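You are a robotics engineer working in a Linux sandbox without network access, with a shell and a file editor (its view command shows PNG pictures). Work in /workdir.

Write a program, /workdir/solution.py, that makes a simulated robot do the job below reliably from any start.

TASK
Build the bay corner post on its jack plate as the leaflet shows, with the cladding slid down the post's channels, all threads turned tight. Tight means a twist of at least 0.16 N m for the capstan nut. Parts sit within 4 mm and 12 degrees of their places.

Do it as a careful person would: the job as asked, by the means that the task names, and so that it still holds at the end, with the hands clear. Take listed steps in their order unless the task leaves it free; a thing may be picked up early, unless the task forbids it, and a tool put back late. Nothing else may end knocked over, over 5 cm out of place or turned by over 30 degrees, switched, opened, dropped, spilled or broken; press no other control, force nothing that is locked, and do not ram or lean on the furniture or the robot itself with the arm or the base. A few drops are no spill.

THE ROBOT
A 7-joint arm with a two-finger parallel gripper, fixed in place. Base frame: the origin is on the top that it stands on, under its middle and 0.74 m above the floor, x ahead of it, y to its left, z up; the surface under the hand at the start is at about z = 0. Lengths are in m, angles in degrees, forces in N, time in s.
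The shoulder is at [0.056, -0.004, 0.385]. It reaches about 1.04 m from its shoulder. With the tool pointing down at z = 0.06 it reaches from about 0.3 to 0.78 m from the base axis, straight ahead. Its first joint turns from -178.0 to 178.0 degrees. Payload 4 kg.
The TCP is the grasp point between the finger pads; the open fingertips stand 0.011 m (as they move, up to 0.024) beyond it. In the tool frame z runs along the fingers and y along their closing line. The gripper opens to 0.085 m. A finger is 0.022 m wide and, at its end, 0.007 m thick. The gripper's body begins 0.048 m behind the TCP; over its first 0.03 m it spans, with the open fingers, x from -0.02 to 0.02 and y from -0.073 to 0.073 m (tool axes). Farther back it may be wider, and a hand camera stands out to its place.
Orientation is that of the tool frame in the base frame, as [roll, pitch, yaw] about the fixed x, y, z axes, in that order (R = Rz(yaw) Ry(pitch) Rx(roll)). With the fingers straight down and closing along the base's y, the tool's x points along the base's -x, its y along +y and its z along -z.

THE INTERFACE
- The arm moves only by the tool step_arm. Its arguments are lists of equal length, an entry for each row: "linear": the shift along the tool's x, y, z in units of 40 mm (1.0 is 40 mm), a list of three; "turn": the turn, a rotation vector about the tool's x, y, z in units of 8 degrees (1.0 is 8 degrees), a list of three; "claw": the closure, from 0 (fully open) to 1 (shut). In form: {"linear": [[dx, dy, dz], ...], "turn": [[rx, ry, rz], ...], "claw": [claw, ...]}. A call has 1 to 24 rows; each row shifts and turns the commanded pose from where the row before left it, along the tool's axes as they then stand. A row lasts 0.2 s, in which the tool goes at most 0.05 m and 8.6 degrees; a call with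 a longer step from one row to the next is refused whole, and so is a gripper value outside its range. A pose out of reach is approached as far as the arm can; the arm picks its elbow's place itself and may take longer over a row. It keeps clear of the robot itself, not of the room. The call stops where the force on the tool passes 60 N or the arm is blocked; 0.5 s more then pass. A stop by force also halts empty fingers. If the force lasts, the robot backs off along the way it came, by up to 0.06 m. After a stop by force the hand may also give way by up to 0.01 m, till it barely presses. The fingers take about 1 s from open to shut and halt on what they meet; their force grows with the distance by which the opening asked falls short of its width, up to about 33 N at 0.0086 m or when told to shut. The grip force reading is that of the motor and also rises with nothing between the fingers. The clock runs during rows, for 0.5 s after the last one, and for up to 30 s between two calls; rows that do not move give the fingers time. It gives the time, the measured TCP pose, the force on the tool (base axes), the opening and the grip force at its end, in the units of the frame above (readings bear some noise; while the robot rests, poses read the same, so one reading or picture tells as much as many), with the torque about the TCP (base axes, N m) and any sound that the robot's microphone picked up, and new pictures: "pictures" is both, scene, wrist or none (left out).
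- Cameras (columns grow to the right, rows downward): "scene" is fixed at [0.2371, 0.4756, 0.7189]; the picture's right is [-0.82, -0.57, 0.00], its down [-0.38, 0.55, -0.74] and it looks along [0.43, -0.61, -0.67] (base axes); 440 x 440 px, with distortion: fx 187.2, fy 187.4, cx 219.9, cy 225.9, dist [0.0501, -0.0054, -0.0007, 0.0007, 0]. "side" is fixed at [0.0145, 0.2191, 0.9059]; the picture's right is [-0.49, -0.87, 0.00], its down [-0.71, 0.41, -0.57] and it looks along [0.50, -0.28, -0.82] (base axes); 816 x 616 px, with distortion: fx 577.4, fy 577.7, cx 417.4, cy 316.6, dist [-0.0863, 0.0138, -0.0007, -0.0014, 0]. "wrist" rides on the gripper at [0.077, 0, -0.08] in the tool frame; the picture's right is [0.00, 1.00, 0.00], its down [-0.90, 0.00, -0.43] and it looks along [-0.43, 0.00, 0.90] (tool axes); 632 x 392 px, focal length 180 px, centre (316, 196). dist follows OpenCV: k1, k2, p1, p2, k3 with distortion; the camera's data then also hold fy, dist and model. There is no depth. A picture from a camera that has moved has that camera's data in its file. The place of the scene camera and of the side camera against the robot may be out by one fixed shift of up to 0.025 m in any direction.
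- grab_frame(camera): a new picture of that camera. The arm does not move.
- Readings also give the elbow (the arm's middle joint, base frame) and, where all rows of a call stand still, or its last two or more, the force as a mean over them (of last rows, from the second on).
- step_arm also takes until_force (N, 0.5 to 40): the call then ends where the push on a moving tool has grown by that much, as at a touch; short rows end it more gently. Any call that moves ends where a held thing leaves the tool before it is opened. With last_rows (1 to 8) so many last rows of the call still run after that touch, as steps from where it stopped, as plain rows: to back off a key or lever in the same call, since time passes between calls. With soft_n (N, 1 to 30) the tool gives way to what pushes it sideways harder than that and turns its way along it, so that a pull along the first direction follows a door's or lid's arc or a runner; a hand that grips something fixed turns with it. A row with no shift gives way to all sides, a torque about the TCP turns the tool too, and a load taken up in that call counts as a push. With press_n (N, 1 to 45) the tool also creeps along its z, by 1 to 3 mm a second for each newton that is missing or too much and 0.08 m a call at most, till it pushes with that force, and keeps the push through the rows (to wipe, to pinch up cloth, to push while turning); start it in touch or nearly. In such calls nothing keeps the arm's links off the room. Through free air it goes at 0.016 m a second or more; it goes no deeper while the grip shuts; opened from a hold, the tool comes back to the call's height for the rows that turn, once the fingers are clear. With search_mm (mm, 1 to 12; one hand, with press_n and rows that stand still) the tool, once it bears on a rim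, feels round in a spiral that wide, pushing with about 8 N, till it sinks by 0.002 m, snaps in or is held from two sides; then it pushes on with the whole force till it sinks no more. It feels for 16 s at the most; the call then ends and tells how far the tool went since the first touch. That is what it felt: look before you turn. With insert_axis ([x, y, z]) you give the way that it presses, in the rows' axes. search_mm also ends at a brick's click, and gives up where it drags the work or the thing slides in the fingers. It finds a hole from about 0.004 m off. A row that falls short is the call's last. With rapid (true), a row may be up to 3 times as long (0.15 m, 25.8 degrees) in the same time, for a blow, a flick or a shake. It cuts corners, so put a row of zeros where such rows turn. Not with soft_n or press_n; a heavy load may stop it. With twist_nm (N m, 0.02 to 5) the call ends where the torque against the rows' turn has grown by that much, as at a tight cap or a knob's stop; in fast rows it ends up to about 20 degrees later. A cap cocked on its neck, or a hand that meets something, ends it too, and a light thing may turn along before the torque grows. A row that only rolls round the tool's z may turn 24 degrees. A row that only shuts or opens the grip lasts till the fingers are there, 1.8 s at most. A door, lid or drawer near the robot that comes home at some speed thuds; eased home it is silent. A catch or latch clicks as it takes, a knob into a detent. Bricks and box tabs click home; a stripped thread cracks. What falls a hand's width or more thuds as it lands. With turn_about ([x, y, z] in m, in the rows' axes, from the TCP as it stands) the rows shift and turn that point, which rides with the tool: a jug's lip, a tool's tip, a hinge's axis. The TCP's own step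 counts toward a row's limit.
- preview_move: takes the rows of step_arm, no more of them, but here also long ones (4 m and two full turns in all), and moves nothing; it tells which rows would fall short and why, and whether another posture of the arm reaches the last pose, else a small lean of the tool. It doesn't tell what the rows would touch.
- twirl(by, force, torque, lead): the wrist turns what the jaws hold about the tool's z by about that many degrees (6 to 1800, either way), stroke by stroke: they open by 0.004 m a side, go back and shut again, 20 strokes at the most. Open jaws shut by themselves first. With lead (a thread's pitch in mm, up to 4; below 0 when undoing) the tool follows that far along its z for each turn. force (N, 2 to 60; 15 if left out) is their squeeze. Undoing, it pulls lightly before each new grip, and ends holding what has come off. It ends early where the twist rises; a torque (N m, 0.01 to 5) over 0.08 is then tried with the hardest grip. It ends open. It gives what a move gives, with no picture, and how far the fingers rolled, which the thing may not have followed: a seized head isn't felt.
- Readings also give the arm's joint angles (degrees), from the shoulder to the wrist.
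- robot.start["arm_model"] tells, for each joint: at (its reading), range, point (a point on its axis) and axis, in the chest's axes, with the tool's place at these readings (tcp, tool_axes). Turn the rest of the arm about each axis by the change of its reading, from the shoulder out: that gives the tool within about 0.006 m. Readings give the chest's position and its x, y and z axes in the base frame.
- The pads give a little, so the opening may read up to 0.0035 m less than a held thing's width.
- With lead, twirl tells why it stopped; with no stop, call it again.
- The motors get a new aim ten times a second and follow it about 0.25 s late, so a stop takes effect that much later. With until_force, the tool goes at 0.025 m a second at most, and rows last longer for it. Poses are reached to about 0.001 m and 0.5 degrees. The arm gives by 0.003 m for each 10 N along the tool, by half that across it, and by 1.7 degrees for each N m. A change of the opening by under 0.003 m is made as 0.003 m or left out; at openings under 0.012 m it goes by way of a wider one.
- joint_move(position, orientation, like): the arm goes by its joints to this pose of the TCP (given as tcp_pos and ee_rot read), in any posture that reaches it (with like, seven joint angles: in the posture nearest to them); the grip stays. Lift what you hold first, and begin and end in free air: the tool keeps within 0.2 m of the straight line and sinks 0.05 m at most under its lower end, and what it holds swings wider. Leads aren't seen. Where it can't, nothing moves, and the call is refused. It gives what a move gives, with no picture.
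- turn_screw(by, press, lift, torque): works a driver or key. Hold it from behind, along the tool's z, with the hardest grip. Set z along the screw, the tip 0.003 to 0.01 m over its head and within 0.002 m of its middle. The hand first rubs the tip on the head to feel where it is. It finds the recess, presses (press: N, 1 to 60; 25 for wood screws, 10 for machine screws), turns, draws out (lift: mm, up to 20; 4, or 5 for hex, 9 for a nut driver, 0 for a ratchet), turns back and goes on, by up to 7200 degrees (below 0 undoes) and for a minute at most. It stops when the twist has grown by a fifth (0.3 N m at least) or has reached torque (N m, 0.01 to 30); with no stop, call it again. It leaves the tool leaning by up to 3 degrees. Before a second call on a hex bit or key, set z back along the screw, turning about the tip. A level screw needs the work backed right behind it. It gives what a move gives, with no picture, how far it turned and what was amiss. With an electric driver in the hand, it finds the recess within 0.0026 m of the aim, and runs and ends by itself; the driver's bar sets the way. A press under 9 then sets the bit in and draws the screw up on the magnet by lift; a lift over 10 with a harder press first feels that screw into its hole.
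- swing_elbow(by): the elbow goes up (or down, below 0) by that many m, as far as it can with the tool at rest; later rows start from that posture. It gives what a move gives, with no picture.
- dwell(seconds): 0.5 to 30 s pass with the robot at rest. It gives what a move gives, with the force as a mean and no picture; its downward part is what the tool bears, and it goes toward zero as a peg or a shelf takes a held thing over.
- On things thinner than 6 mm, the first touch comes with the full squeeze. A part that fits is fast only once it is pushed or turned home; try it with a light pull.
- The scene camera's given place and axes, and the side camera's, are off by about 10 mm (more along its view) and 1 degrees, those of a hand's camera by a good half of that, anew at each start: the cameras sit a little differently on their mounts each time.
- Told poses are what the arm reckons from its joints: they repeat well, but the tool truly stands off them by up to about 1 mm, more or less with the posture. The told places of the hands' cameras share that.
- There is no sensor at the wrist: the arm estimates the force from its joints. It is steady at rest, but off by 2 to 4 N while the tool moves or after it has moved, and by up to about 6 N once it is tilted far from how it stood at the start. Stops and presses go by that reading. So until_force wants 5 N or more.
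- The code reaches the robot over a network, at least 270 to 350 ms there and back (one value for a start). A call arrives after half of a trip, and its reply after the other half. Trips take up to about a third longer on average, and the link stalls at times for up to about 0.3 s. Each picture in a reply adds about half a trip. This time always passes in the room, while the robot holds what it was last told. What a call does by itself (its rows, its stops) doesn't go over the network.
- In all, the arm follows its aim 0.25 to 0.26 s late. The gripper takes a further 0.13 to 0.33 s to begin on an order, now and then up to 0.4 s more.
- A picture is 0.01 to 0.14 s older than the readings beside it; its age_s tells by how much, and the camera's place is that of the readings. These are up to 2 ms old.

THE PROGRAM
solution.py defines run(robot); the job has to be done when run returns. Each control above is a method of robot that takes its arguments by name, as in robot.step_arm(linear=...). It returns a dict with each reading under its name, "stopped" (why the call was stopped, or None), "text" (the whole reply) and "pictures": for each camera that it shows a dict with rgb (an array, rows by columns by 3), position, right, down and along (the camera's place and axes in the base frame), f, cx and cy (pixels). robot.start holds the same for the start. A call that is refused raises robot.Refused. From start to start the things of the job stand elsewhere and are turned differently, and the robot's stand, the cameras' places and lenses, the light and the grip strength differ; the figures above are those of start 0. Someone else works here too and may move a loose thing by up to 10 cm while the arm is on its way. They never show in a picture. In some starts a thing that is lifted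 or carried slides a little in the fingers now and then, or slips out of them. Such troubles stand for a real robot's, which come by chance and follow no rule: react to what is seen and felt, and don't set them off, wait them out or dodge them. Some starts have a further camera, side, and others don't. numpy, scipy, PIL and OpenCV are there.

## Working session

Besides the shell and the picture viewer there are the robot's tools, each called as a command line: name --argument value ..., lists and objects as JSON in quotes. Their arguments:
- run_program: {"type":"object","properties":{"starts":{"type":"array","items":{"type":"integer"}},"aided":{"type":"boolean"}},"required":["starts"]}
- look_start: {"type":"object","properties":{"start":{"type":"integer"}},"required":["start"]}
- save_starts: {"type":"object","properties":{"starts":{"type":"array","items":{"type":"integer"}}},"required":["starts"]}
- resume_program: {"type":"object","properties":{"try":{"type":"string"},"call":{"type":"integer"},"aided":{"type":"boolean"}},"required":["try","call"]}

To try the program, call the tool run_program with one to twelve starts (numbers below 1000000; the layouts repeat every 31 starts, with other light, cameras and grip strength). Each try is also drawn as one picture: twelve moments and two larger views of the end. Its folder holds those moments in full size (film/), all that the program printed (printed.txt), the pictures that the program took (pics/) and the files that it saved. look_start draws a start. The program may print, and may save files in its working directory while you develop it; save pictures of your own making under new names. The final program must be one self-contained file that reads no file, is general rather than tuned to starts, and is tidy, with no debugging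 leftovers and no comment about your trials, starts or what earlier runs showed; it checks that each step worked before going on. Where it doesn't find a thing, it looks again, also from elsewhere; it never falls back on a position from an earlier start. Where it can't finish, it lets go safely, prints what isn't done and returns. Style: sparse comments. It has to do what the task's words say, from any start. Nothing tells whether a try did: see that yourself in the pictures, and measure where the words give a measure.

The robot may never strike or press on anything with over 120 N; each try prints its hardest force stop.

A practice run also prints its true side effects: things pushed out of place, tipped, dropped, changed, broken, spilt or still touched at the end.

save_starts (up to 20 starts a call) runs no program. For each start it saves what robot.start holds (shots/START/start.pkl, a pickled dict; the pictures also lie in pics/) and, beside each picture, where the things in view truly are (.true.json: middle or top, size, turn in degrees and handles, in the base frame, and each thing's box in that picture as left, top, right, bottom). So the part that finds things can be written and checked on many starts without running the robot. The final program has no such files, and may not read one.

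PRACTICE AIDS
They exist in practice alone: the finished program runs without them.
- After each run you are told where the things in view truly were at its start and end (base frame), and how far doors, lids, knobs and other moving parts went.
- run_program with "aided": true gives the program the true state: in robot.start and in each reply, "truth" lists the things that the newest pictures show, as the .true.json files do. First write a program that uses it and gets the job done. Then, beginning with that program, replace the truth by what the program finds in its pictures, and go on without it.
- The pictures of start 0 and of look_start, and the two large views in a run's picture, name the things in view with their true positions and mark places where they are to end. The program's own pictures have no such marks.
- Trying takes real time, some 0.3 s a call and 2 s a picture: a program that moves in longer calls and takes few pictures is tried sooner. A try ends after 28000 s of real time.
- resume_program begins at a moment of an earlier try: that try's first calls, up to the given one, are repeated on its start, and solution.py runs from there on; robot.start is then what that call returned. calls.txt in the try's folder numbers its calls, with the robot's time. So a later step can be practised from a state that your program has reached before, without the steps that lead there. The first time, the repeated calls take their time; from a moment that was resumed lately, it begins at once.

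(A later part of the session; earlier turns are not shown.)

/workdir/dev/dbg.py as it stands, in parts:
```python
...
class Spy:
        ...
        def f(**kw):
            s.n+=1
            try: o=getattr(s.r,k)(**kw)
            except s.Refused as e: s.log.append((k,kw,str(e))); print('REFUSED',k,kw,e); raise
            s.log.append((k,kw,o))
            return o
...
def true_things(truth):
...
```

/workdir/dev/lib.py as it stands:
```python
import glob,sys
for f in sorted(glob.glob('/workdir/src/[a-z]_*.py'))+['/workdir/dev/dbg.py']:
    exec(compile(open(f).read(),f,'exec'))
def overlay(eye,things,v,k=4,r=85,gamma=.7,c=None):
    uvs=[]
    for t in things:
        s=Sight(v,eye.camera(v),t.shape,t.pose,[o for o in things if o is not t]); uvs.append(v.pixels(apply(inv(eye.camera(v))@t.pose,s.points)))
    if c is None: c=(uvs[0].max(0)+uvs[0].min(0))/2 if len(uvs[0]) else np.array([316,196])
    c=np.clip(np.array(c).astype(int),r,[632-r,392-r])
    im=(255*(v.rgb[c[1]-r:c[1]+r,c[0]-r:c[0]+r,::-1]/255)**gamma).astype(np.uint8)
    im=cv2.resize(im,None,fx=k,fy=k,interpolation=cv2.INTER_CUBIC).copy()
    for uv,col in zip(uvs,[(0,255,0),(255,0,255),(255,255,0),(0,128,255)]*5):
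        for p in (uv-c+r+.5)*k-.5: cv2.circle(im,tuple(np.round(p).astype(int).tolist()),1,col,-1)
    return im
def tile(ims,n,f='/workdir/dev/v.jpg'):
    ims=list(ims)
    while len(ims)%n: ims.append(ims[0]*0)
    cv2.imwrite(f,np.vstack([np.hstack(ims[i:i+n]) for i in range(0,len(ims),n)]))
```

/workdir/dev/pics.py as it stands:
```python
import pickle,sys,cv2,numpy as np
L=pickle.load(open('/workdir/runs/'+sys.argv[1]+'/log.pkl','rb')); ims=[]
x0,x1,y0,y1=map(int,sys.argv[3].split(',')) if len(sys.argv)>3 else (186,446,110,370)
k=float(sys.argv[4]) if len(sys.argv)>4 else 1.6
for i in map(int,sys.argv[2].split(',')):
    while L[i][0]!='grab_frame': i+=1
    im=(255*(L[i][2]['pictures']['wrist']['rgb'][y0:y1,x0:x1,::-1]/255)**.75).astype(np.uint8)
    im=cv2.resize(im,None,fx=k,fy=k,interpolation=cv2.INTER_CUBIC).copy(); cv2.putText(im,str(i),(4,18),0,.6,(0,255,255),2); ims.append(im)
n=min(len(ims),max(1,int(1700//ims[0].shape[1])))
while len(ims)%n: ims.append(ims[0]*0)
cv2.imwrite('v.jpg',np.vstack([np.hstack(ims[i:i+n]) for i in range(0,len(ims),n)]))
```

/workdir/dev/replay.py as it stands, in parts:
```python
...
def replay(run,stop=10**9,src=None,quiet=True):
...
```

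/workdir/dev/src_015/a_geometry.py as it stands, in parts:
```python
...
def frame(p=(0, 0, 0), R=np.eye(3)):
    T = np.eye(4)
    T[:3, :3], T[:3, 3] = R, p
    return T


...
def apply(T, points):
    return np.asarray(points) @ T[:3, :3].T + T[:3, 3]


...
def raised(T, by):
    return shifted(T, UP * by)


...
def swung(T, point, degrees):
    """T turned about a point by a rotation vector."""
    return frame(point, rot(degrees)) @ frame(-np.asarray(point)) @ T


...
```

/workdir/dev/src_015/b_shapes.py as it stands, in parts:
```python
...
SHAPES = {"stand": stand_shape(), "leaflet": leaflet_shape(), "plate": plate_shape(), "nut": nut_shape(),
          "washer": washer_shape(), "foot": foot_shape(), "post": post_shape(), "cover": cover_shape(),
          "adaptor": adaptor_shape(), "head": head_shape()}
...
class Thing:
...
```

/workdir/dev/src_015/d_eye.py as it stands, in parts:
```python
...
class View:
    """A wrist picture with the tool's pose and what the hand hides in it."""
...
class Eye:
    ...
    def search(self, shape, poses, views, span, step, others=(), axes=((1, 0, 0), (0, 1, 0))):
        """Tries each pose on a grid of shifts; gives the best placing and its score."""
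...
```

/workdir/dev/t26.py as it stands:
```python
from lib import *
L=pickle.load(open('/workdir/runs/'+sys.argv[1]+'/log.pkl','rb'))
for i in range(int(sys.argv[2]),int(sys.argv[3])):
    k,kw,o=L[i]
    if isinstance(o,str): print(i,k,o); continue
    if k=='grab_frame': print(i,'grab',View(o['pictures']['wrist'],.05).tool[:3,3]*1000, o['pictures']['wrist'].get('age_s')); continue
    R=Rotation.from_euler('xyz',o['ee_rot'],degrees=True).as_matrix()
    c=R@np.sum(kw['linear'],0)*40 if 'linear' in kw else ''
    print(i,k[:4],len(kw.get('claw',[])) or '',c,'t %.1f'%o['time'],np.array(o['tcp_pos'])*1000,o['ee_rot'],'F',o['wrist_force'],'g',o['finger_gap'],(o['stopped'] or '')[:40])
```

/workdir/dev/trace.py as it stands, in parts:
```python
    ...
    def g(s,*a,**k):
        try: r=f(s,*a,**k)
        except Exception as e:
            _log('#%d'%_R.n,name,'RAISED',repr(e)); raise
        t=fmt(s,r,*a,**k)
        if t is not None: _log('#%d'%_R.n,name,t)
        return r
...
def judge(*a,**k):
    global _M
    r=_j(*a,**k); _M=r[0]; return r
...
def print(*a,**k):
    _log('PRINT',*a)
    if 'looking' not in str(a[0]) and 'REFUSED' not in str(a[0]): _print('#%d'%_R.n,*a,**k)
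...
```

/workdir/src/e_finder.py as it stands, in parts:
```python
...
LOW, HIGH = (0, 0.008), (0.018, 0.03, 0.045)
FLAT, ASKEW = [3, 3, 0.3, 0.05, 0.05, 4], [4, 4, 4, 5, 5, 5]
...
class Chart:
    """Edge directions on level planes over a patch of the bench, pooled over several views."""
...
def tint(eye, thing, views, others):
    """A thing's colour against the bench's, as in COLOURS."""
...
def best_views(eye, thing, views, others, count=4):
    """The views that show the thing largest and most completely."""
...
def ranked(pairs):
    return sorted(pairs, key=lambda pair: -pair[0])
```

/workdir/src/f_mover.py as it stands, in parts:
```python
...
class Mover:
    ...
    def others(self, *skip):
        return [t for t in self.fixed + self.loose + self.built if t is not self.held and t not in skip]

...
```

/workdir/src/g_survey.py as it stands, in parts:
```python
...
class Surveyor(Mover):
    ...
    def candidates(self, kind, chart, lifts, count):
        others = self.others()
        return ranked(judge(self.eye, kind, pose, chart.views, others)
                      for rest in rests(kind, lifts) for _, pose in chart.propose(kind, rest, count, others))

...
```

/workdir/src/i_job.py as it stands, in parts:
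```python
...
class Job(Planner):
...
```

run_program --starts '[0,3,12,13,14,15,17,18]' --aided true

```text
start 0: the program ran to its end; ended at 880 s after 329 calls; force stops 0; side effects: none; picture: runs/016_start0/film.png
truly, at the start (base frame, m): thrust washer middle [0.58, -0.137, 0.004], turned 87.0 degrees; post foot middle [0.387, 0.071, 0.015], turned -31.0 degrees; corner post middle [0.42, 0.185, 0.055], turned 130.0 degrees; frame adaptor middle [0.584, 0.059, 0.055], turned 53.0 degrees; frame adaptor middle [0.672, -0.426, 0.055], turned -35.0 degrees; corner cover middle [0.222, 0.182, 0.055], turned -127.0 degrees; post head middle [0.629, -0.285, 0.02], turned 28.0 degrees; capstan nut middle [0.381, -0.214, 0.009], turned 77.0 degrees; jack plate middle [0.502, -0.064, 0.03], turned -45.0 degrees
truly, at the end (base frame, m): thrust washer middle [0.502, -0.064, 0.036], turned 113.0 degrees; post foot middle [0.501, -0.064, 0.055], turned -45.0 degrees; corner post middle [0.502, -0.064, 0.101], turned 46.0 degrees; frame adaptor middle [0.524, -0.041, 0.101], turned 46.0 degrees; frame adaptor middle [0.525, -0.086, 0.101], turned -45.0 degrees; corner cover middle [0.493, -0.064, 0.101], turned 136.0 degrees; post head middle [0.502, -0.064, 0.158], turned 46.0 degrees; capstan nut middle [0.502, -0.064, 0.023], turned 89.0 degrees; jack plate middle [0.502, -0.064, 0.03], turned -46.0 degrees; leaflet middle [0.672, 0.235, 0.133], turned -48.0 degrees
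#327 The post is built.

start 3: the program ran to its end; ended at 2054 s after 611 calls; force stops 0; side effects: none; picture: runs/016_start3/film.png
truly, at the start (base frame, m): thrust washer middle [0.38, 0.066, 0.004], turned -4.0 degrees; post foot middle [0.381, 0.335, 0.015], turned 79.0 degrees; corner post middle [0.374, 0.594, 0.055], turned -83.0 degrees; frame adaptor middle [0.453, 0.081, 0.055], turned -93.0 degrees; frame adaptor middle [0.447, -0.129, 0.055], turned -121.0 degrees; corner cover middle [0.125, 0.424, 0.055], turned -79.0 degrees; post head middle [0.327, -0.127, 0.02], turned 92.0 degrees; capstan nut middle [0.175, -0.092, 0.009], turned 28.0 degrees; jack plate middle [0.31, 0.2, 0.03], turned -90.0 degrees; leaflet middle [0.625, 0.22, 0.133], turned -88.0 degrees
truly, at the end (base frame, m): thrust washer middle [0.38, 0.066, 0.004], turned -4.0 degrees; post foot middle [0.381, 0.335, 0.015], turned 79.0 degrees; corner post middle [0.374, 0.594, 0.055], turned -83.0 degrees; frame adaptor middle [0.453, 0.081, 0.055], turned -93.0 degrees; frame adaptor middle [0.447, -0.129, 0.055], turned -121.0 degrees; corner cover middle [0.125, 0.424, 0.055], turned -79.0 degrees; post head middle [0.327, -0.127, 0.02], turned 92.0 degrees; capstan nut middle [0.31, 0.2, 0.023], turned -38.0 degrees; jack plate middle [0.31, 0.2, 0.03], turned -91.0 degrees; leaflet middle [0.625, 0.22, 0.133], turned -88.0 degrees
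#609 Stopped: the washer would not go into place. Not fitted: washer, foot, post, cover, adaptor, adaptor, head

start 12: the program ran to its end; ended at 640 s after 227 calls; force stops 0; side effects: none; picture: runs/016_start12/film.png
truly, at the start (base frame, m): thrust washer middle [0.7, 0.008, 0.004], turned 127.0 degrees; post foot middle [0.393, 0.348, 0.015], turned 48.0 degrees; corner post middle [0.057, 0.32, 0.055], turned -45.0 degrees; frame adaptor middle [0.517, 0.154, 0.055], turned -121.0 degrees; frame adaptor middle [0.708, 0.461, 0.055], turned -176.0 degrees; corner cover middle [0.16, 0.188, 0.055], turned -46.0 degrees; post head middle [0.719, 0.265, 0.02], turned -161.0 degrees; capstan nut middle [0.505, 0.265, 0.009], turned -175.0 degrees; leaflet middle [0.368, 0.537, 0.133], turned 2.0 degrees; jack plate middle [0.4, 0.21, 0.03], turned 0.0 degrees
truly, at the end (base frame, m): thrust washer middle [0.399, 0.21, 0.036], turned 156.0 degrees; post foot middle [0.399, 0.211, 0.055], turned 0.0 degrees; corner post middle [0.399, 0.211, 0.101], turned -180.0 degrees; frame adaptor middle [0.398, 0.243, 0.101], turned 90.0 degrees; frame adaptor middle [0.43, 0.212, 0.101], turned 0.0 degrees; corner cover middle [0.394, 0.206, 0.101], turned -180.0 degrees; post head middle [0.399, 0.212, 0.158], turned -180.0 degrees; capstan nut middle [0.4, 0.21, 0.023], turned -176.0 degrees; jack plate middle [0.4, 0.21, 0.03], turned -1.0 degrees; leaflet middle [0.368, 0.537, 0.133], turned 2.0 degrees
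#225 The post is built.

start 13: the program ran to its end; ended at 751 s after 267 calls; force stops 0; side effects: none; picture: runs/016_start13/film.png
truly, at the start (base frame, m): thrust washer middle [0.661, -0.146, 0.004], turned 104.0 degrees; post foot middle [0.232, 0.272, 0.015], turned -56.0 degrees; corner post middle [0.047, 0.34, 0.055], turned -174.0 degrees; frame adaptor middle [0.325, 0.062, 0.055], turned -21.0 degrees; frame adaptor middle [0.465, 0.136, 0.055], turned -37.0 degrees; corner cover middle [0.375, 0.311, 0.055], turned -149.0 degrees; post head middle [0.489, -0.12, 0.02], turned -166.0 degrees; capstan nut middle [0.515, 0.077, 0.009], turned 66.0 degrees
truly, at the end (base frame, m): thrust washer middle [0.291, 0.149, 0.036], turned 157.0 degrees; post foot middle [0.29, 0.148, 0.055], turned -134.0 degrees; corner post middle [0.29, 0.148, 0.101], turned 136.0 degrees; frame adaptor middle [0.312, 0.17, 0.101], turned 46.0 degrees; frame adaptor middle [0.312, 0.126, 0.101], turned -45.0 degrees; corner cover middle [0.282, 0.147, 0.101], turned 136.0 degrees; post head middle [0.289, 0.147, 0.158], turned -134.0 degrees; capstan nut middle [0.29, 0.148, 0.023], turned 73.0 degrees; jack plate middle [0.29, 0.148, 0.03], turned -46.0 degrees; leaflet middle [0.515, 0.416, 0.133], turned -47.0 degrees
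#265 The post is built.

start 14: the program ran to its end; ended at 6032 s after 1686 calls; force stops 0; side effects: none; picture: runs/016_start14/film.png
truly, at the start (base frame, m): thrust washer middle [0.661, -0.309, 0.004], turned -151.0 degrees; post foot middle [0.397, -0.125, 0.015], turned 91.0 degrees; corner post middle [0.521, -0.086, 0.055], turned 175.0 degrees; frame adaptor middle [0.789, -0.338, 0.055], turned 142.0 degrees; frame adaptor middle [0.699, -0.237, 0.055], turned -35.0 degrees; corner cover middle [0.676, -0.129, 0.055], turned -129.0 degrees; post head middle [0.49, -0.416, 0.02], turned -133.0 degrees; capstan nut middle [0.454, -0.27, 0.009], turned 138.0 degrees
truly, at the end (base frame, m): thrust washer middle [0.572, -0.205, 0.036], turned -84.0 degrees; post foot middle [0.572, -0.205, 0.055], turned 135.0 degrees; corner post middle [0.572, -0.205, 0.101], turned 135.0 degrees; frame adaptor middle [0.886, -0.404, 0.011], turned 66.0 degrees; frame adaptor middle [0.738, -0.316, 0.011], turned 162.0 degrees; corner cover middle [0.679, -0.178, 0.036], turned -151.0 degrees; post head middle [0.49, -0.416, 0.02], turned -133.0 degrees; capstan nut middle [0.573, -0.205, 0.023], turned 134.0 degrees; jack plate middle [0.573, -0.205, 0.03], turned -46.0 degrees; leaflet middle [0.726, 0.11, 0.133], turned -38.0 degrees
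#1684 Stopped: the cover would not go into place. Not fitted: cover, adaptor, adaptor, head

start 15: the program ran to its end; ended at 906 s after 321 calls; force stops 0; side effects: none; picture: runs/016_start15/film.png
truly, at the start (base frame, m): thrust washer middle [0.393, -0.029, 0.004], turned 112.0 degrees; post foot middle [0.467, 0.092, 0.015], turned 29.0 degrees; corner post middle [0.305, 0.541, 0.055], turned 30.0 degrees; frame adaptor middle [0.324, 0.066, 0.055], turned 53.0 degrees; frame adaptor middle [0.531, -0.125, 0.055], turned -133.0 degrees; corner cover middle [0.337, 0.422, 0.055], turned -167.0 degrees; post head middle [0.317, -0.207, 0.02], turned -3.0 degrees; capstan nut middle [0.215, -0.038, 0.009], turned -176.0 degrees
truly, at the end (base frame, m): thrust washer middle [0.31, 0.201, 0.036], turned 142.0 degrees; post foot middle [0.31, 0.2, 0.055], turned -1.0 degrees; corner post middle [0.31, 0.201, 0.101], turned -1.0 degrees; frame adaptor middle [0.309, 0.168, 0.101], turned -91.0 degrees; frame adaptor middle [0.342, 0.2, 0.101], turned -2.0 degrees; corner cover middle [0.304, 0.206, 0.101], turned 89.0 degrees; post head middle [0.31, 0.201, 0.158], turned 89.0 degrees; capstan nut middle [0.31, 0.2, 0.023], turned 73.0 degrees; jack plate middle [0.31, 0.2, 0.03], turned -91.0 degrees; leaflet middle [0.659, 0.184, 0.133], turned -90.0 degrees
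#319 The post is built.

start 17: the program ran to its end; ended at 689 s after 260 calls; force stops 0; side effects: none; picture: runs/016_start17/film.png
truly, at the start (base frame, m): thrust washer middle [0.41, 0.08, 0.004], turned 89.0 degrees; post foot middle [0.877, 0.297, 0.015], turned -105.0 degrees; corner post middle [0.777, 0.1, 0.055], turned -78.0 degrees; frame adaptor middle [0.547, -0.121, 0.055], turned -45.0 degrees; frame adaptor middle [0.579, 0.047, 0.055], turned 73.0 degrees; corner cover middle [0.698, 0.034, 0.055], turned 140.0 degrees; post head middle [0.273, -0.172, 0.02], turned 10.0 degrees; capstan nut middle [0.469, 0.041, 0.009], turned -29.0 degrees
truly, at the end (base frame, m): thrust washer middle [0.609, 0.17, 0.036], turned 81.0 degrees; post foot middle [0.608, 0.17, 0.055], turned -45.0 degrees; corner post middle [0.608, 0.169, 0.101], turned -45.0 degrees; frame adaptor middle [0.631, 0.146, 0.101], turned -45.0 degrees; frame adaptor middle [0.585, 0.146, 0.101], turned -136.0 degrees; corner cover middle [0.608, 0.176, 0.101], turned 44.0 degrees; post head middle [0.609, 0.169, 0.158], turned 44.0 degrees; capstan nut middle [0.608, 0.17, 0.023], turned 33.0 degrees; jack plate middle [0.608, 0.17, 0.03], turned -135.0 degrees; leaflet middle [0.86, -0.073, 0.133], turned -138.0 degrees
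#258 The post is built.

start 18: the program ran to its end; ended at 707 s after 242 calls; force stops 0; side effects: none; picture: runs/016_start18/film.png
truly, at the start (base frame, m): thrust washer middle [0.51, 0.168, 0.004], turned 87.0 degrees; post foot middle [0.368, 0.377, 0.015], turned -136.0 degrees; corner post middle [0.261, 0.656, 0.055], turned -48.0 degrees; frame adaptor middle [0.399, 0.215, 0.055], turned 20.0 degrees; frame adaptor middle [0.451, -0.133, 0.055], turned -26.0 degrees; corner cover middle [0.227, 0.513, 0.055], turned -44.0 degrees; post head middle [0.328, -0.166, 0.02], turned 18.0 degrees; capstan nut middle [0.179, 0.064, 0.009], turned 61.0 degrees; jack plate middle [0.31, 0.2, 0.03], turned -90.0 degrees; leaflet middle [0.666, 0.169, 0.133], turned -88.0 degrees
truly, at the end (base frame, m): thrust washer middle [0.311, 0.2, 0.036], turned 87.0 degrees; post foot middle [0.309, 0.2, 0.055], turned 180.0 degrees; corner post middle [0.309, 0.199, 0.101], turned -91.0 degrees; frame adaptor middle [0.309, 0.168, 0.101], turned -91.0 degrees; frame adaptor middle [0.34, 0.199, 0.101], turned -1.0 degrees; corner cover middle [0.304, 0.204, 0.101], turned 89.0 degrees; post head middle [0.309, 0.2, 0.158], turned 89.0 degrees; capstan nut middle [0.31, 0.2, 0.023], turned -180.0 degrees; jack plate middle [0.31, 0.2, 0.03], turned -91.0 degrees; leaflet middle [0.666, 0.169, 0.133], turned -88.0 degrees
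#240 The post is built.
```

```bash
cd /workdir; sed -n '/plan_seating washer/,$p' runs/016_start3/dbg.txt | cut -c1-170 | head -24; echo ......;  sed -n '/look_back post/,$p' runs/016_start14/dbg.txt | cut -c1-170 | head -60
```

```text
#70 plan_seating washer lean 10 w 36 play 16 goal 60
#77 confirm   washer False m-0.50 ERR [-0.3  1.3 -0.6] tilt 0/0
#77 pick RAISED Lost('the washer has moved')
PRINT the washer has moved; looking for it
#88 candidates washer (0, 0.008) [0.66 0.64 0.55 0.35] [132.58  71.12  -0.5 ] tilt [0. 0.] yaw 90.18
#96 candidates washer (0, 0.008) [0.68 0.6  0.15 0.14] [132.8   71.04  -0.58] tilt [0. 0.] yaw 90.19
#96 inspect washer 0.68 [132.8   71.04  -0.58] tilt [0. 0.] yaw 90.19 ERR [-0.9  1.  -0.6] tilt 0/0
#96 refind washer [132.8   71.04  -0.58] tilt [0. 0.] yaw 90.19
#96 plan_seating washer lean 10 w 36 play 16 goal 150
#104 confirm   washer False m-0.50 ERR [-0.4  1.  -0.6] tilt 0/0
#104 pick RAISED Lost('the washer has moved')
PRINT the washer has moved; looking for it
#115 candidates washer (0, 0.008) [0.66 0.56 0.49 0.39] [132.72  71.2   -0.54] tilt [0. 0.] yaw 90.18
#123 candidates washer (0, 0.008) [0.68 0.6  0.15 0.15] [132.68  70.98  -0.7 ] tilt [-0.  0.] yaw 90.19
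#123 inspect washer 0.68 [132.68  70.98  -0.7 ] tilt [-0.  0.] yaw 90.19 ERR [-0.9  1.2 -0.7] tilt 0/0
#123 refind washer [132.68  70.98  -0.7 ] tilt [-0.  0.] yaw 90.19
#123 plan_seating washer lean 10 w 36 play 16 goal 150
#131 confirm   washer False m-0.50 ERR [-0.4  0.7 -0.7] tilt 0/0
#131 pick RAISED Lost('the washer has moved')
PRINT the washer has moved; looking for it
#142 candidates washer (0, 0.008) [0.67 0.65 0.57 0.37] [132.73  70.83  -0.63] tilt [0. 0.] yaw 90.18
#150 candidates washer (0, 0.008) [0.67 0.58 0.19 0.12] [132.88  71.12  -0.76] tilt [-0.  0.] yaw 90.19
#150 inspect washer 0.67 [132.88  71.12  -0.76] tilt [-0.  0.] yaw 90.19 ERR [-0.8  0.9 -0.8] tilt 0/0
#150 refind washer [132.88  71.12  -0.76] tilt [-0.  0.] yaw 90.19
......
#126 look_back post [-0.88 -0.67 46.08] tilt [-0.06  0.  ] yaw -0.15 ERR [-0.4  0.   0.1] tilt 0/0
#126 plan_seating cover lean 0 w 64 play 16 goal 180
#136 pick cover t 468 z 100.5 F [-1.0, 0.2, 3.2] gap 64.3 stop 
#138 insert RAISED Lost('the cover slipped out of the fingers')
PRINT the cover slipped out of the fingers; looking for it
#155 confirm   adaptor False m0.05 ERR [-39.4  78.9  43.9] tilt 0/90
#155 confirm   adaptor False m0.11 ERR [ 50.7 -22.   44. ] tilt 0/90
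#155 candidates cover (0, 0.008) [0.4  0.4  0.24 0.14] [  0.72 101.31  45.22] tilt [ 55.03 -15.97] yaw -178.72
#164 candidates cover (0, 0.008) [0.36 0.36 0.27 0.27] [ -0.05 100.43  37.06] tilt [ 54.97 -16.16] yaw 166.73
#164 candidates cover (0.018, 0.03, 0.045) [0.25 0.23 0.2  0.17] [  1.89 104.26  55.67] tilt [ 55.   -16.05] yaw 95.40
#164 inspect cover 0.36 [ -0.05 100.43  37.06] tilt [ 54.97 -16.16] yaw 166.73 ERR [-4.3 -1.9 -4.2] tilt 90/90
#164 candidates adaptor (0, 0.008) [0.76 0.64 0.6  0.53] [242.94  65.98  43.62] tilt [-49.74 -28.44] yaw 86.78
#172 candidates adaptor (0, 0.008) [0.87 0.73 0.63 0.56] [243.23  65.86  43.45] tilt [-49.75 -28.42] yaw 22.36
#172 inspect adaptor 0.87 [243.23  65.86  43.45] tilt [-49.75 -28.42] yaw 22.36 ERR [ 0.2 -0.1  0.6] tilt 90/90
#172 candidates adaptor (0, 0.008) [0.51 0.46 0.44 0.43] [106.33  70.91  43.16] tilt [-55.05  15.89] yaw -123.94
#180 candidates adaptor (0, 0.008) [0.51 0.51 0.47 0.45] [ 21.98 -59.44 -20.85] tilt [ 0.49 57.29] yaw 69.89
#180 candidates adaptor (0.018, 0.03, 0.045) [0.36 0.35 0.33 0.31] [108.39  76.52  -2.73] tilt [-55.3   14.98] yaw 28.09
#180 inspect adaptor 0.60 [107.11  73.84  42.95] tilt [-55.    16.04] yaw -104.08 ERR [-67.7 133.1   0.2] tilt 90/90
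#180 candidates cover (0.018, 0.03, 0.045) [0.27 0.24 0.22 0.22] [-3.55 97.81 55.36] tilt [ 55.16 -15.48] yaw 96.62
#190 candidates cover (0, 0.008) [0.31 0.26 0.26 0.2 ] [-0.13 99.69 37.7 ] tilt [ 55.1 -15.7] yaw 14.45
#190 candidates cover (0.018, 0.03, 0.045) [0.2  0.17 0.16 0.16] [65.23  9.64 29.68] tilt [-0.02  0.01] yaw 129.72
#190 inspect cover 0.31 [-0.13 99.69 37.7 ] tilt [ 55.1 -15.7] yaw 14.45 ERR [-4.5 -2.1 -3.5] tilt 90/90
#200 candidates cover () [0.22 0.21 0.2  0.18] [521.13 306.34   0.03] tilt [-0.  0.] yaw 0.22
#211 candidates cover () [0.21 0.2  0.2  0.18] [ -57.6  -332.29    0.08] tilt [ 0. -0.] yaw -0.19
#222 candidates cover (0, 0.008) [0.36 0.36 0.35 0.31] [147.32  11.42  44.42] tilt [49.76 28.4 ] yaw 70.76
#230 candidates cover (0, 0.008) [0.43 0.29 0.24 0.21] [147.75  11.32  44.21] tilt [49.79 28.36] yaw 30.09
#230 candidates cover (0.018, 0.03, 0.045) [0.19 0.15 0.11 0.1 ] [145.71  13.85  67.66] tilt [49.67 28.57] yaw -152.14
#230 inspect cover 0.48 [147.72  11.57  43.52] tilt [49.79 28.35] yaw -82.79 ERR [  60.7 -133.     2. ] tilt 90/90
#238 candidates cover (0, 0.008) [0.31 0.29 0.25 0.24] [  0.54 102.17  44.85] tilt [ 54.98 -16.12] yaw 82.22
#238 candidates cover (0.018, 0.03, 0.045) [0.25 0.24 0.23 0.22] [112.47  89.84  17.68] tilt [-55.03  15.97] yaw -106.18
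#238 inspect cover 0.31 [  0.54 102.17  44.85] tilt [ 54.98 -16.12] yaw 82.22 ERR [-2.7 -1.1  3.6] tilt 90/90
#238 refind cover [147.72  11.57  43.52] tilt [49.79 28.35] yaw -82.79
#238 plan_seating cover none
#238 plan_shifting cover lean 59 w 10 play 16 goal [-195.46   24.55    0.  ] tilt [0. 0.] yaw -134.99
#243 confirm   cover True m0.46 ERR [  60.9 -133.1    2. ] tilt 90/90
#245 confirm   cover True m0.43 ERR [  60.8 -133.     2. ] tilt 90/90
#247 confirm   cover True m0.40 ERR [  61.  -133.     1.8] tilt 90/90
#248 pick RAISED Lost('the cover is not between the fingers')
PRINT the cover is not between the fingers; looking for it
#259 candidates cover (0, 0.008) [0.29 0.26 0.23 0.21] [148.05  12.42  37.76] tilt [50.08 27.83] yaw 157.29
#267 candidates cover (0, 0.008) [0.44 0.34 0.19 0.16] [147.77  11.28  44.38] tilt [49.77 28.39] yaw 90.32
#267 candidates cover (0.018, 0.03, 0.045) [0.18 0.14 0.11 0.11] [145.52  14.43  67.61] tilt [49.81 28.32] yaw -141.56
#267 inspect cover 0.47 [147.25  12.22  43.34] tilt [49.77 28.39] yaw -62.07 ERR [  60.8 -132.3    1.8] tilt 90/90
#275 candidates cover (0, 0.008) [0.22 0.19 0.18 0.18] [104.5  272.2   45.42] tilt [-56.9   -6.68] yaw 102.32
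#275 candidates cover (0.018, 0.03, 0.045) [0.16 0.11 0.11 0.09] [ -5.87 251.14  55.51] tilt [53.58 20.28] yaw -99.45
#275 inspect cover 0.22 [104.5  272.2   45.42] tilt [-56.9   -6.68] yaw 102.32 ERR [113.7 121.3   4.2] tilt 90/90
#275 refind cover [147.25  12.22  43.34] tilt [49.77 28.39] yaw -62.07
#275 plan_seating cover none
#275 plan_shifting cover lean 59 w 10 play 16 goal [-195.46   24.55    0.  ] tilt [0. 0.] yaw -134.99
#278 confirm   cover True m0.46 ERR [  61.3 -133.     1.7] tilt 90/90
#280 confirm   cover True m0.42 ERR [  61.2 -132.7    1.7] tilt 90/90
#282 confirm   cover True m0.38 ERR [  61.  -132.4    1.4] tilt 90/90
#288 pick RAISED Lost('the cover is not between the fingers')
PRINT the cover is not between the fingers; looking for it
#299 confirm   adaptor True m0.50 ERR [-68.  133.8   0.1] tilt 90/90
#299 candidates cover (0, 0.008) [0.31 0.27 0.23 0.21] [  0.18 105.75  37.55] tilt [ 53.94 -19.33] yaw -73.11
#307 candidates cover (0, 0.008) [0.32 0.3  0.28 0.25] [ -0.09 100.15  37.18] tilt [ 54.99 -16.08] yaw 138.41
#307 candidates cover (0.018, 0.03, 0.045) [0.25 0.23 0.21 0.19] [  0.14 104.73  55.57] tilt [ 55.08 -15.79] yaw 53.36
#307 inspect cover 0.33 [  0.74 101.61  43.5 ] tilt [ 54.97 -16.17] yaw 74.29 ERR [-2.9 -1.6  2.4] tilt 90/90
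#315 candidates cover (0, 0.008) [0.27 0.24 0.16 0.14] [139.33  25.93  44.61] tilt [49.77 28.39] yaw 107.38
```

View /workdir/runs/016_start14/film.png

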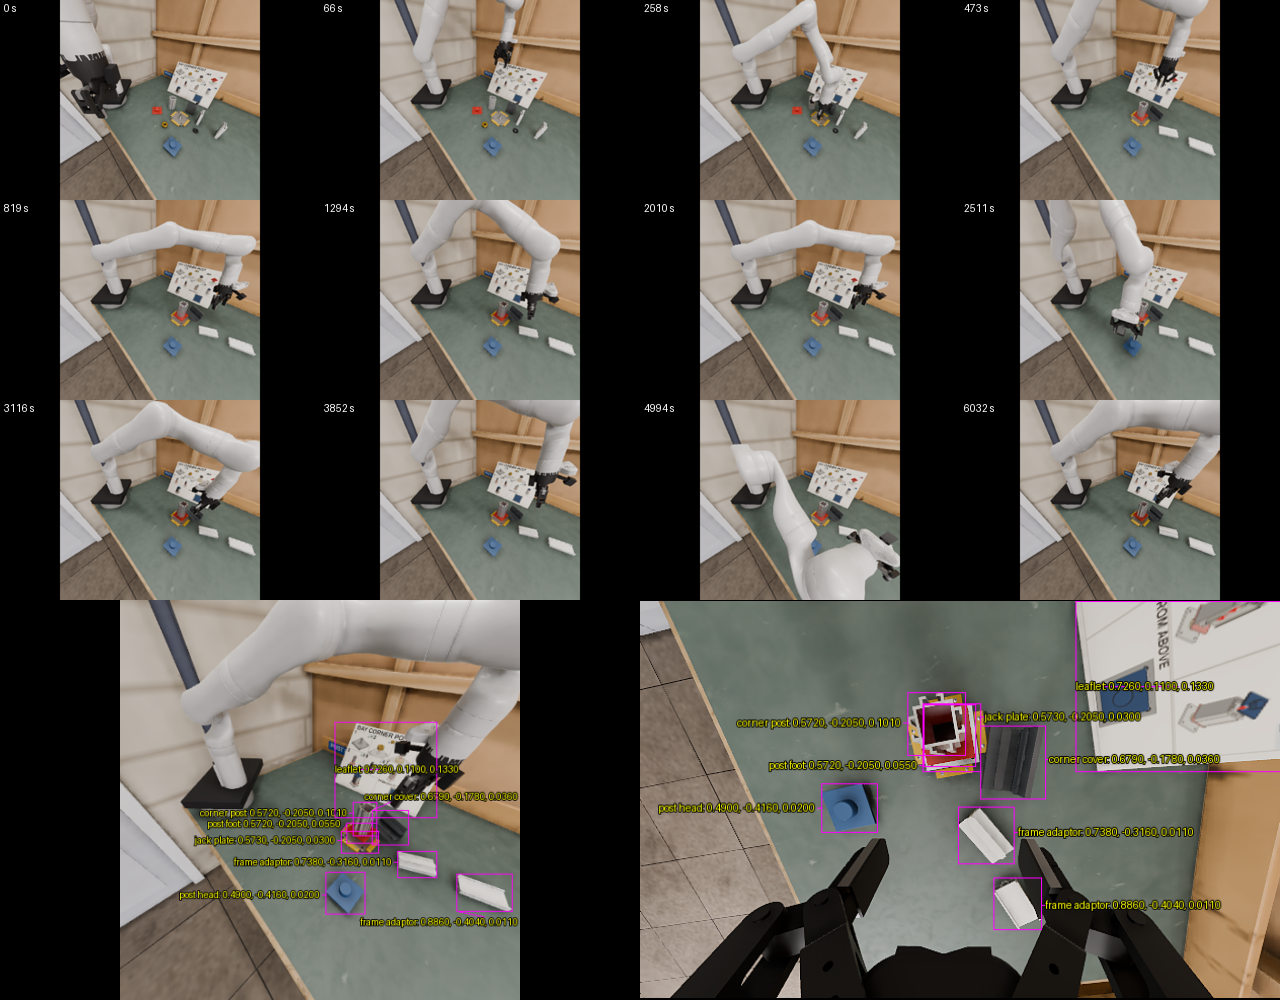

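```bash
cd /workdir/dev; cat > state.py <<'E'
"python3 state.py RUN CALL -> st_RUN_CALL.pkl"
import sys,pickle
from replay import replay
run,stop=sys.argv[1],int(sys.argv[2])
ns,j,log=replay(run,stop)
pk=lambda L:[(t.kind,t.pose) for t in L]
pickle.dump(dict(mount=j.eye.mount,bench=j.bench,fixed=pk(j.fixed),built=pk(j.built),loose=pk(j.loose),start=log[0][2],log=log[:stop+130]),open('/workdir/dev/st_%s_%d.pkl'%(run,stop),'wb'))
E
cat >> lib.py <<'E'
def load(name):
    S=pickle.load(open('/workdir/dev/st_%s.pkl'%name,'rb'))
    class R: start=S['start']
    j=Job(R); j.eye.mount=S['mount']; j.bench=S['bench']; j.overhead=.14
    j.fixed,j.built,j.loose=([Thing(*x) for x in S[k]] for k in ('fixed','built','loose')); j.plate=j.fixed[1]
    return j,S['log']
def views_of(log,a,b):
    out=[]; gap=.085
    for i,(k,kw,o) in enumerate(log[:b+1]):
        if isinstance(o,str): continue
        gap=o.get('finger_gap',gap)
        if k=='grab_frame' and i>=a: v=View(o['pictures']['wrist'],gap); v.truth=o.get('truth'); v.call=i; out.append(v)
    return out
E
time python3 state.py 016_start14 140; python3 t26.py 016_start14 135 140 | cut -c1-200; python3 pics.py 016_start14 157,159,161,163 206,426,60,280 1.9
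```

```text
135 grab [ 662.04 -146.33  100.58] 0.015
136 step 1 [0. 0. 0.] t 467.8 [ 662.  -146.6  100.5] [-179.9, 0.0, 51.2] F [-1.0, 0.2, 3.2] g 0.0643 
137 step 9 [  0.02   0.23 175.69] t 470.5 [ 661.9 -146.8  276.7] [180.0, 0.0, 51.2] F [0.8, 0.2, -0.2] g 0.0607 
138 join   t 471.5 [ 662.4 -146.8  275.8] [180.0, 0.0, 51.2] F [1.0, 0.3, 0.8] g 0.004 the held thing left the tool; the comman
139 step 1 [0. 0. 0.] t 473.1 [ 662.4 -146.8  275.8] [-179.9, 0.0, 51.2] F [0.8, 0.3, 0.9] g 0.0161 
real	0m34.523s
user	0m37.204s
sys	0m1.740s
```

View /workdir/dev/v.jpg

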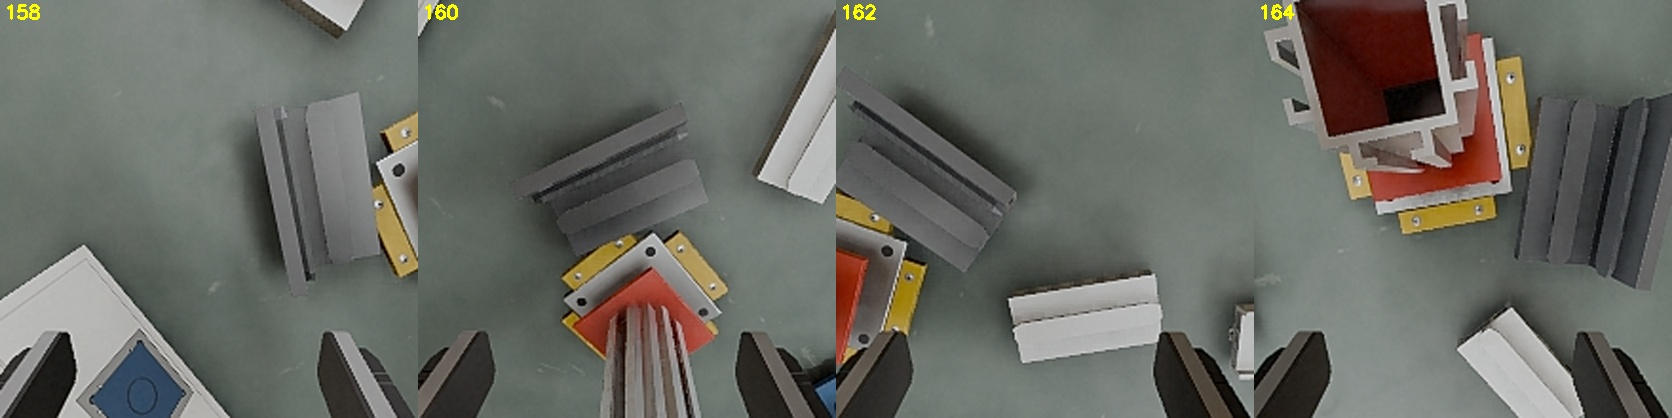

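```bash
cd /workdir/dev; cat > t28.py <<'E'
from lib import *
j,log=load('016_start14_140'); V=views_of(log,157,164); print([v.call for v in V],[t for t in V[0].truth if 'cover' in t['name']])
j.loose=[t for t in j.loose if t.kind=='head']; others=j.others()
c=np.array([0.679,-0.178,0]); ch=Chart(j.eye,V,frame(c),.11,.11)
t0=time.time(); f=j.candidates('cover',ch,LOW,2); print([round(m,2) for m,_ in f],time.time()-t0)
sh=SHAPES['cover']; g=f[0][1]; out=[]; t0=time.time()
for roll in range(0,360,8):
    P=g@swung(frame(),sh.middle,[0,0,roll]); P=raised(P,-apply(P,sh.corners)[:,2].min())
    P,s=j.eye.search(sh,[P],V,.016,.002,others); out.append((s,P,roll))
print(time.time()-t0,[(r,round(s,2)) for s,_,r in ranked(out)[:8]])
res=ranked(judge(j.eye,'cover',P,V,others,ASKEW,(6,4,3,2,1.5,1.2,1.2)) for _,P,_ in ranked(out)[:4])
for m,P in res: print(round(m,2),apply(P,sh.middle)*1000,np.degrees(np.arcsin(P[2,:3])),tint(j.eye,Thing('cover',P),V,others))
th=Thing('cover',res[0][1])
tile([overlay(j.eye,[th]+j.built[2:3],v,k=4,r=62) for v in V],4)
E
python3 t28.py
```

```text
[158, 160, 162, 164] [{'name': 'corner cover', 'centre': [0.679, -0.178, 0.036], 'size': [0.065, 0.065, 0.11], 'yaw': -151.0, 'tilt': 90, 'foot_top_z': [-0.002, 0.074]}]
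[np.float64(0.36), np.float64(0.36), np.float64(0.29), np.float64(0.27), np.float64(0.24), np.float64(0.21), np.float64(0.16), np.float64(0.16), np.float64(0.16), np.float64(0.06), np.float64(0.06), np.float64(0.0)] 4.122603893280029
0.9985377788543701 [(352, np.float64(0.57)), (344, np.float64(0.39)), (0, np.float64(0.39)), (280, np.float64(0.39)), (256, np.float64(0.36)), (336, np.float64(0.36)), (8, np.float64(0.35)), (176, np.float64(0.35))]
0.63 [ 678.72 -178.12   35.98] [-79.7  -10.29  -0.21] [ 0.07  0.07 -0.31]
0.62 [ 678.75 -178.21   36.02] [-79.71 -10.28  -0.34] [ 0.07  0.07 -0.31]
0.36 [ 674.64 -179.93   31.62] [-89.48  -0.26  -0.45] [ 0.07  0.07 -0.29]
0.33 [ 664.7  -185.69   36.52] [ -9.18 -80.81  -0.48] [ 0.08  0.06 -0.02]
```

View /workdir/dev/v.jpg

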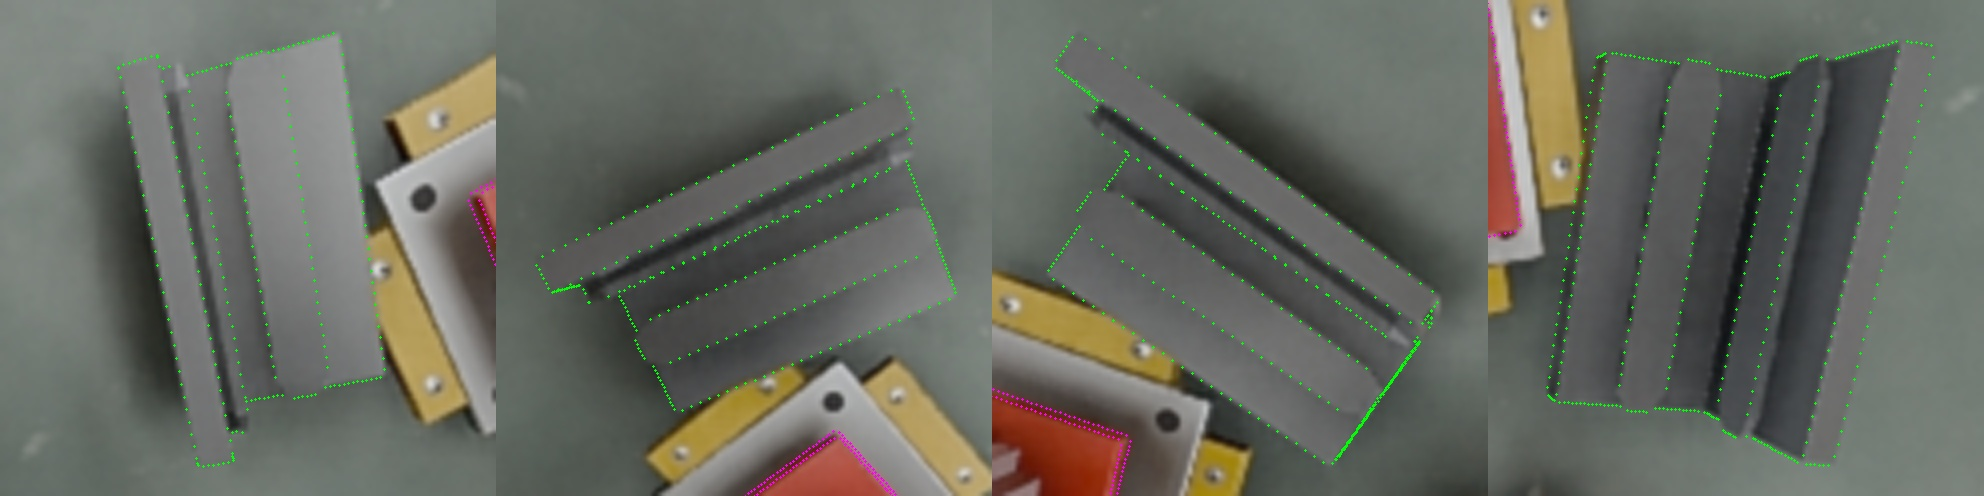

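```bash
cd /workdir/dev; cat > t29.py <<'E'
from lib import *
j,log=load('016_start14_140'); V=views_of(log,10,30)
al=j.loose+j.built
tr={}
for v in V:
    for t in true_things(v.truth): tr[(t.kind,round(t.pose[0,3],2))]=t
T=[t for t in tr.values() if t.kind not in('leaflet',)]
for t in T:
    if t.kind=='plate': continue
    o=[x for x in T if x is not t]; print(t.kind,tint(j.eye,t,best_views(j.eye,t,V,o),o))
j.loose=[t for t in j.loose if t.kind=='head']; others=j.others()
for a,b,c in ((165,172,[.738,-.316,0]),(173,180,[.679,-.178,0]),(223,230,[.738,-.316,0])):
  V=views_of(log,a,b); ch=Chart(j.eye,V,frame(c),.11,.11)
  for k in ('adaptor','cover','post'):
    for m,P in j.candidates(k,ch,LOW,2)[:2]: print(a,k,round(m,2),apply(P,SHAPES[k].middle)*1000,tint(j.eye,Thing(k,P),V,others))
E
python3 t29.py
```

```text
washer [ 0.05  0.09 -0.41]
foot [ 1.25 -0.28 -0.33]
post [0.1  0.06 0.35]
adaptor [ 0.1  -0.01  0.05]
adaptor [0.11 0.   0.03]
cover [ 0.07  0.07 -0.4 ]
head [-0.3   0.35 -0.13]
nut [ 0.31 -0.92 -0.02]
165 adaptor 0.87 [ 738.2  -316.14   11.65] [0.08 0.06 0.6 ]
165 adaptor 0.73 [ 738.27 -316.25   10.77] [0.07 0.06 0.6 ]
165 cover 0.13 [ 630.33 -243.91   55.03] [ 0.09 -0.04 -0.08]
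165 cover 0.13 [ 634.25 -244.76   63.31] [ 0.06 -0.02 -0.14]
165 post 0.3 [ 737.37 -318.97   28.66] [0.07 0.06 0.56]
165 post 0.27 [ 739.22 -313.11   27.  ] [0.07 0.06 0.55]
173 adaptor 0.51 [ 585.45 -224.2    10.94] [0.1  0.04 0.29]
173 adaptor 0.51 [ 670.59 -182.55   10.94] [ 0.07  0.07 -0.26]
173 cover 0.35 [ 674.65 -179.88   31.6 ] [ 0.07  0.07 -0.31]
173 cover 0.34 [ 675.09 -180.3    40.31] [ 0.07  0.07 -0.35]
173 post 0.27 [ 676.42 -179.78   27.14] [ 0.07  0.07 -0.34]
173 post 0.26 [ 702.66 -166.35   28.55] [ 0.06  0.06 -0.35]
223 adaptor 0.87 [ 738.19 -316.07   11.4 ] [0.07 0.06 0.6 ]
223 adaptor 0.7 [ 738.26 -316.25   10.77] [0.07 0.06 0.59]
223 cover 0.24 [ 744.76 -292.76   32.2 ] [ 0.02 -0.   -0.01]
223 cover 0.22 [ 736.06 -324.35   39.16] [0.03 0.03 0.1 ]
223 post 0.27 [ 734.71 -317.17   28.61] [0.07 0.06 0.56]
223 post 0.27 [ 739.52 -312.59   26.88] [0.07 0.06 0.55]
```

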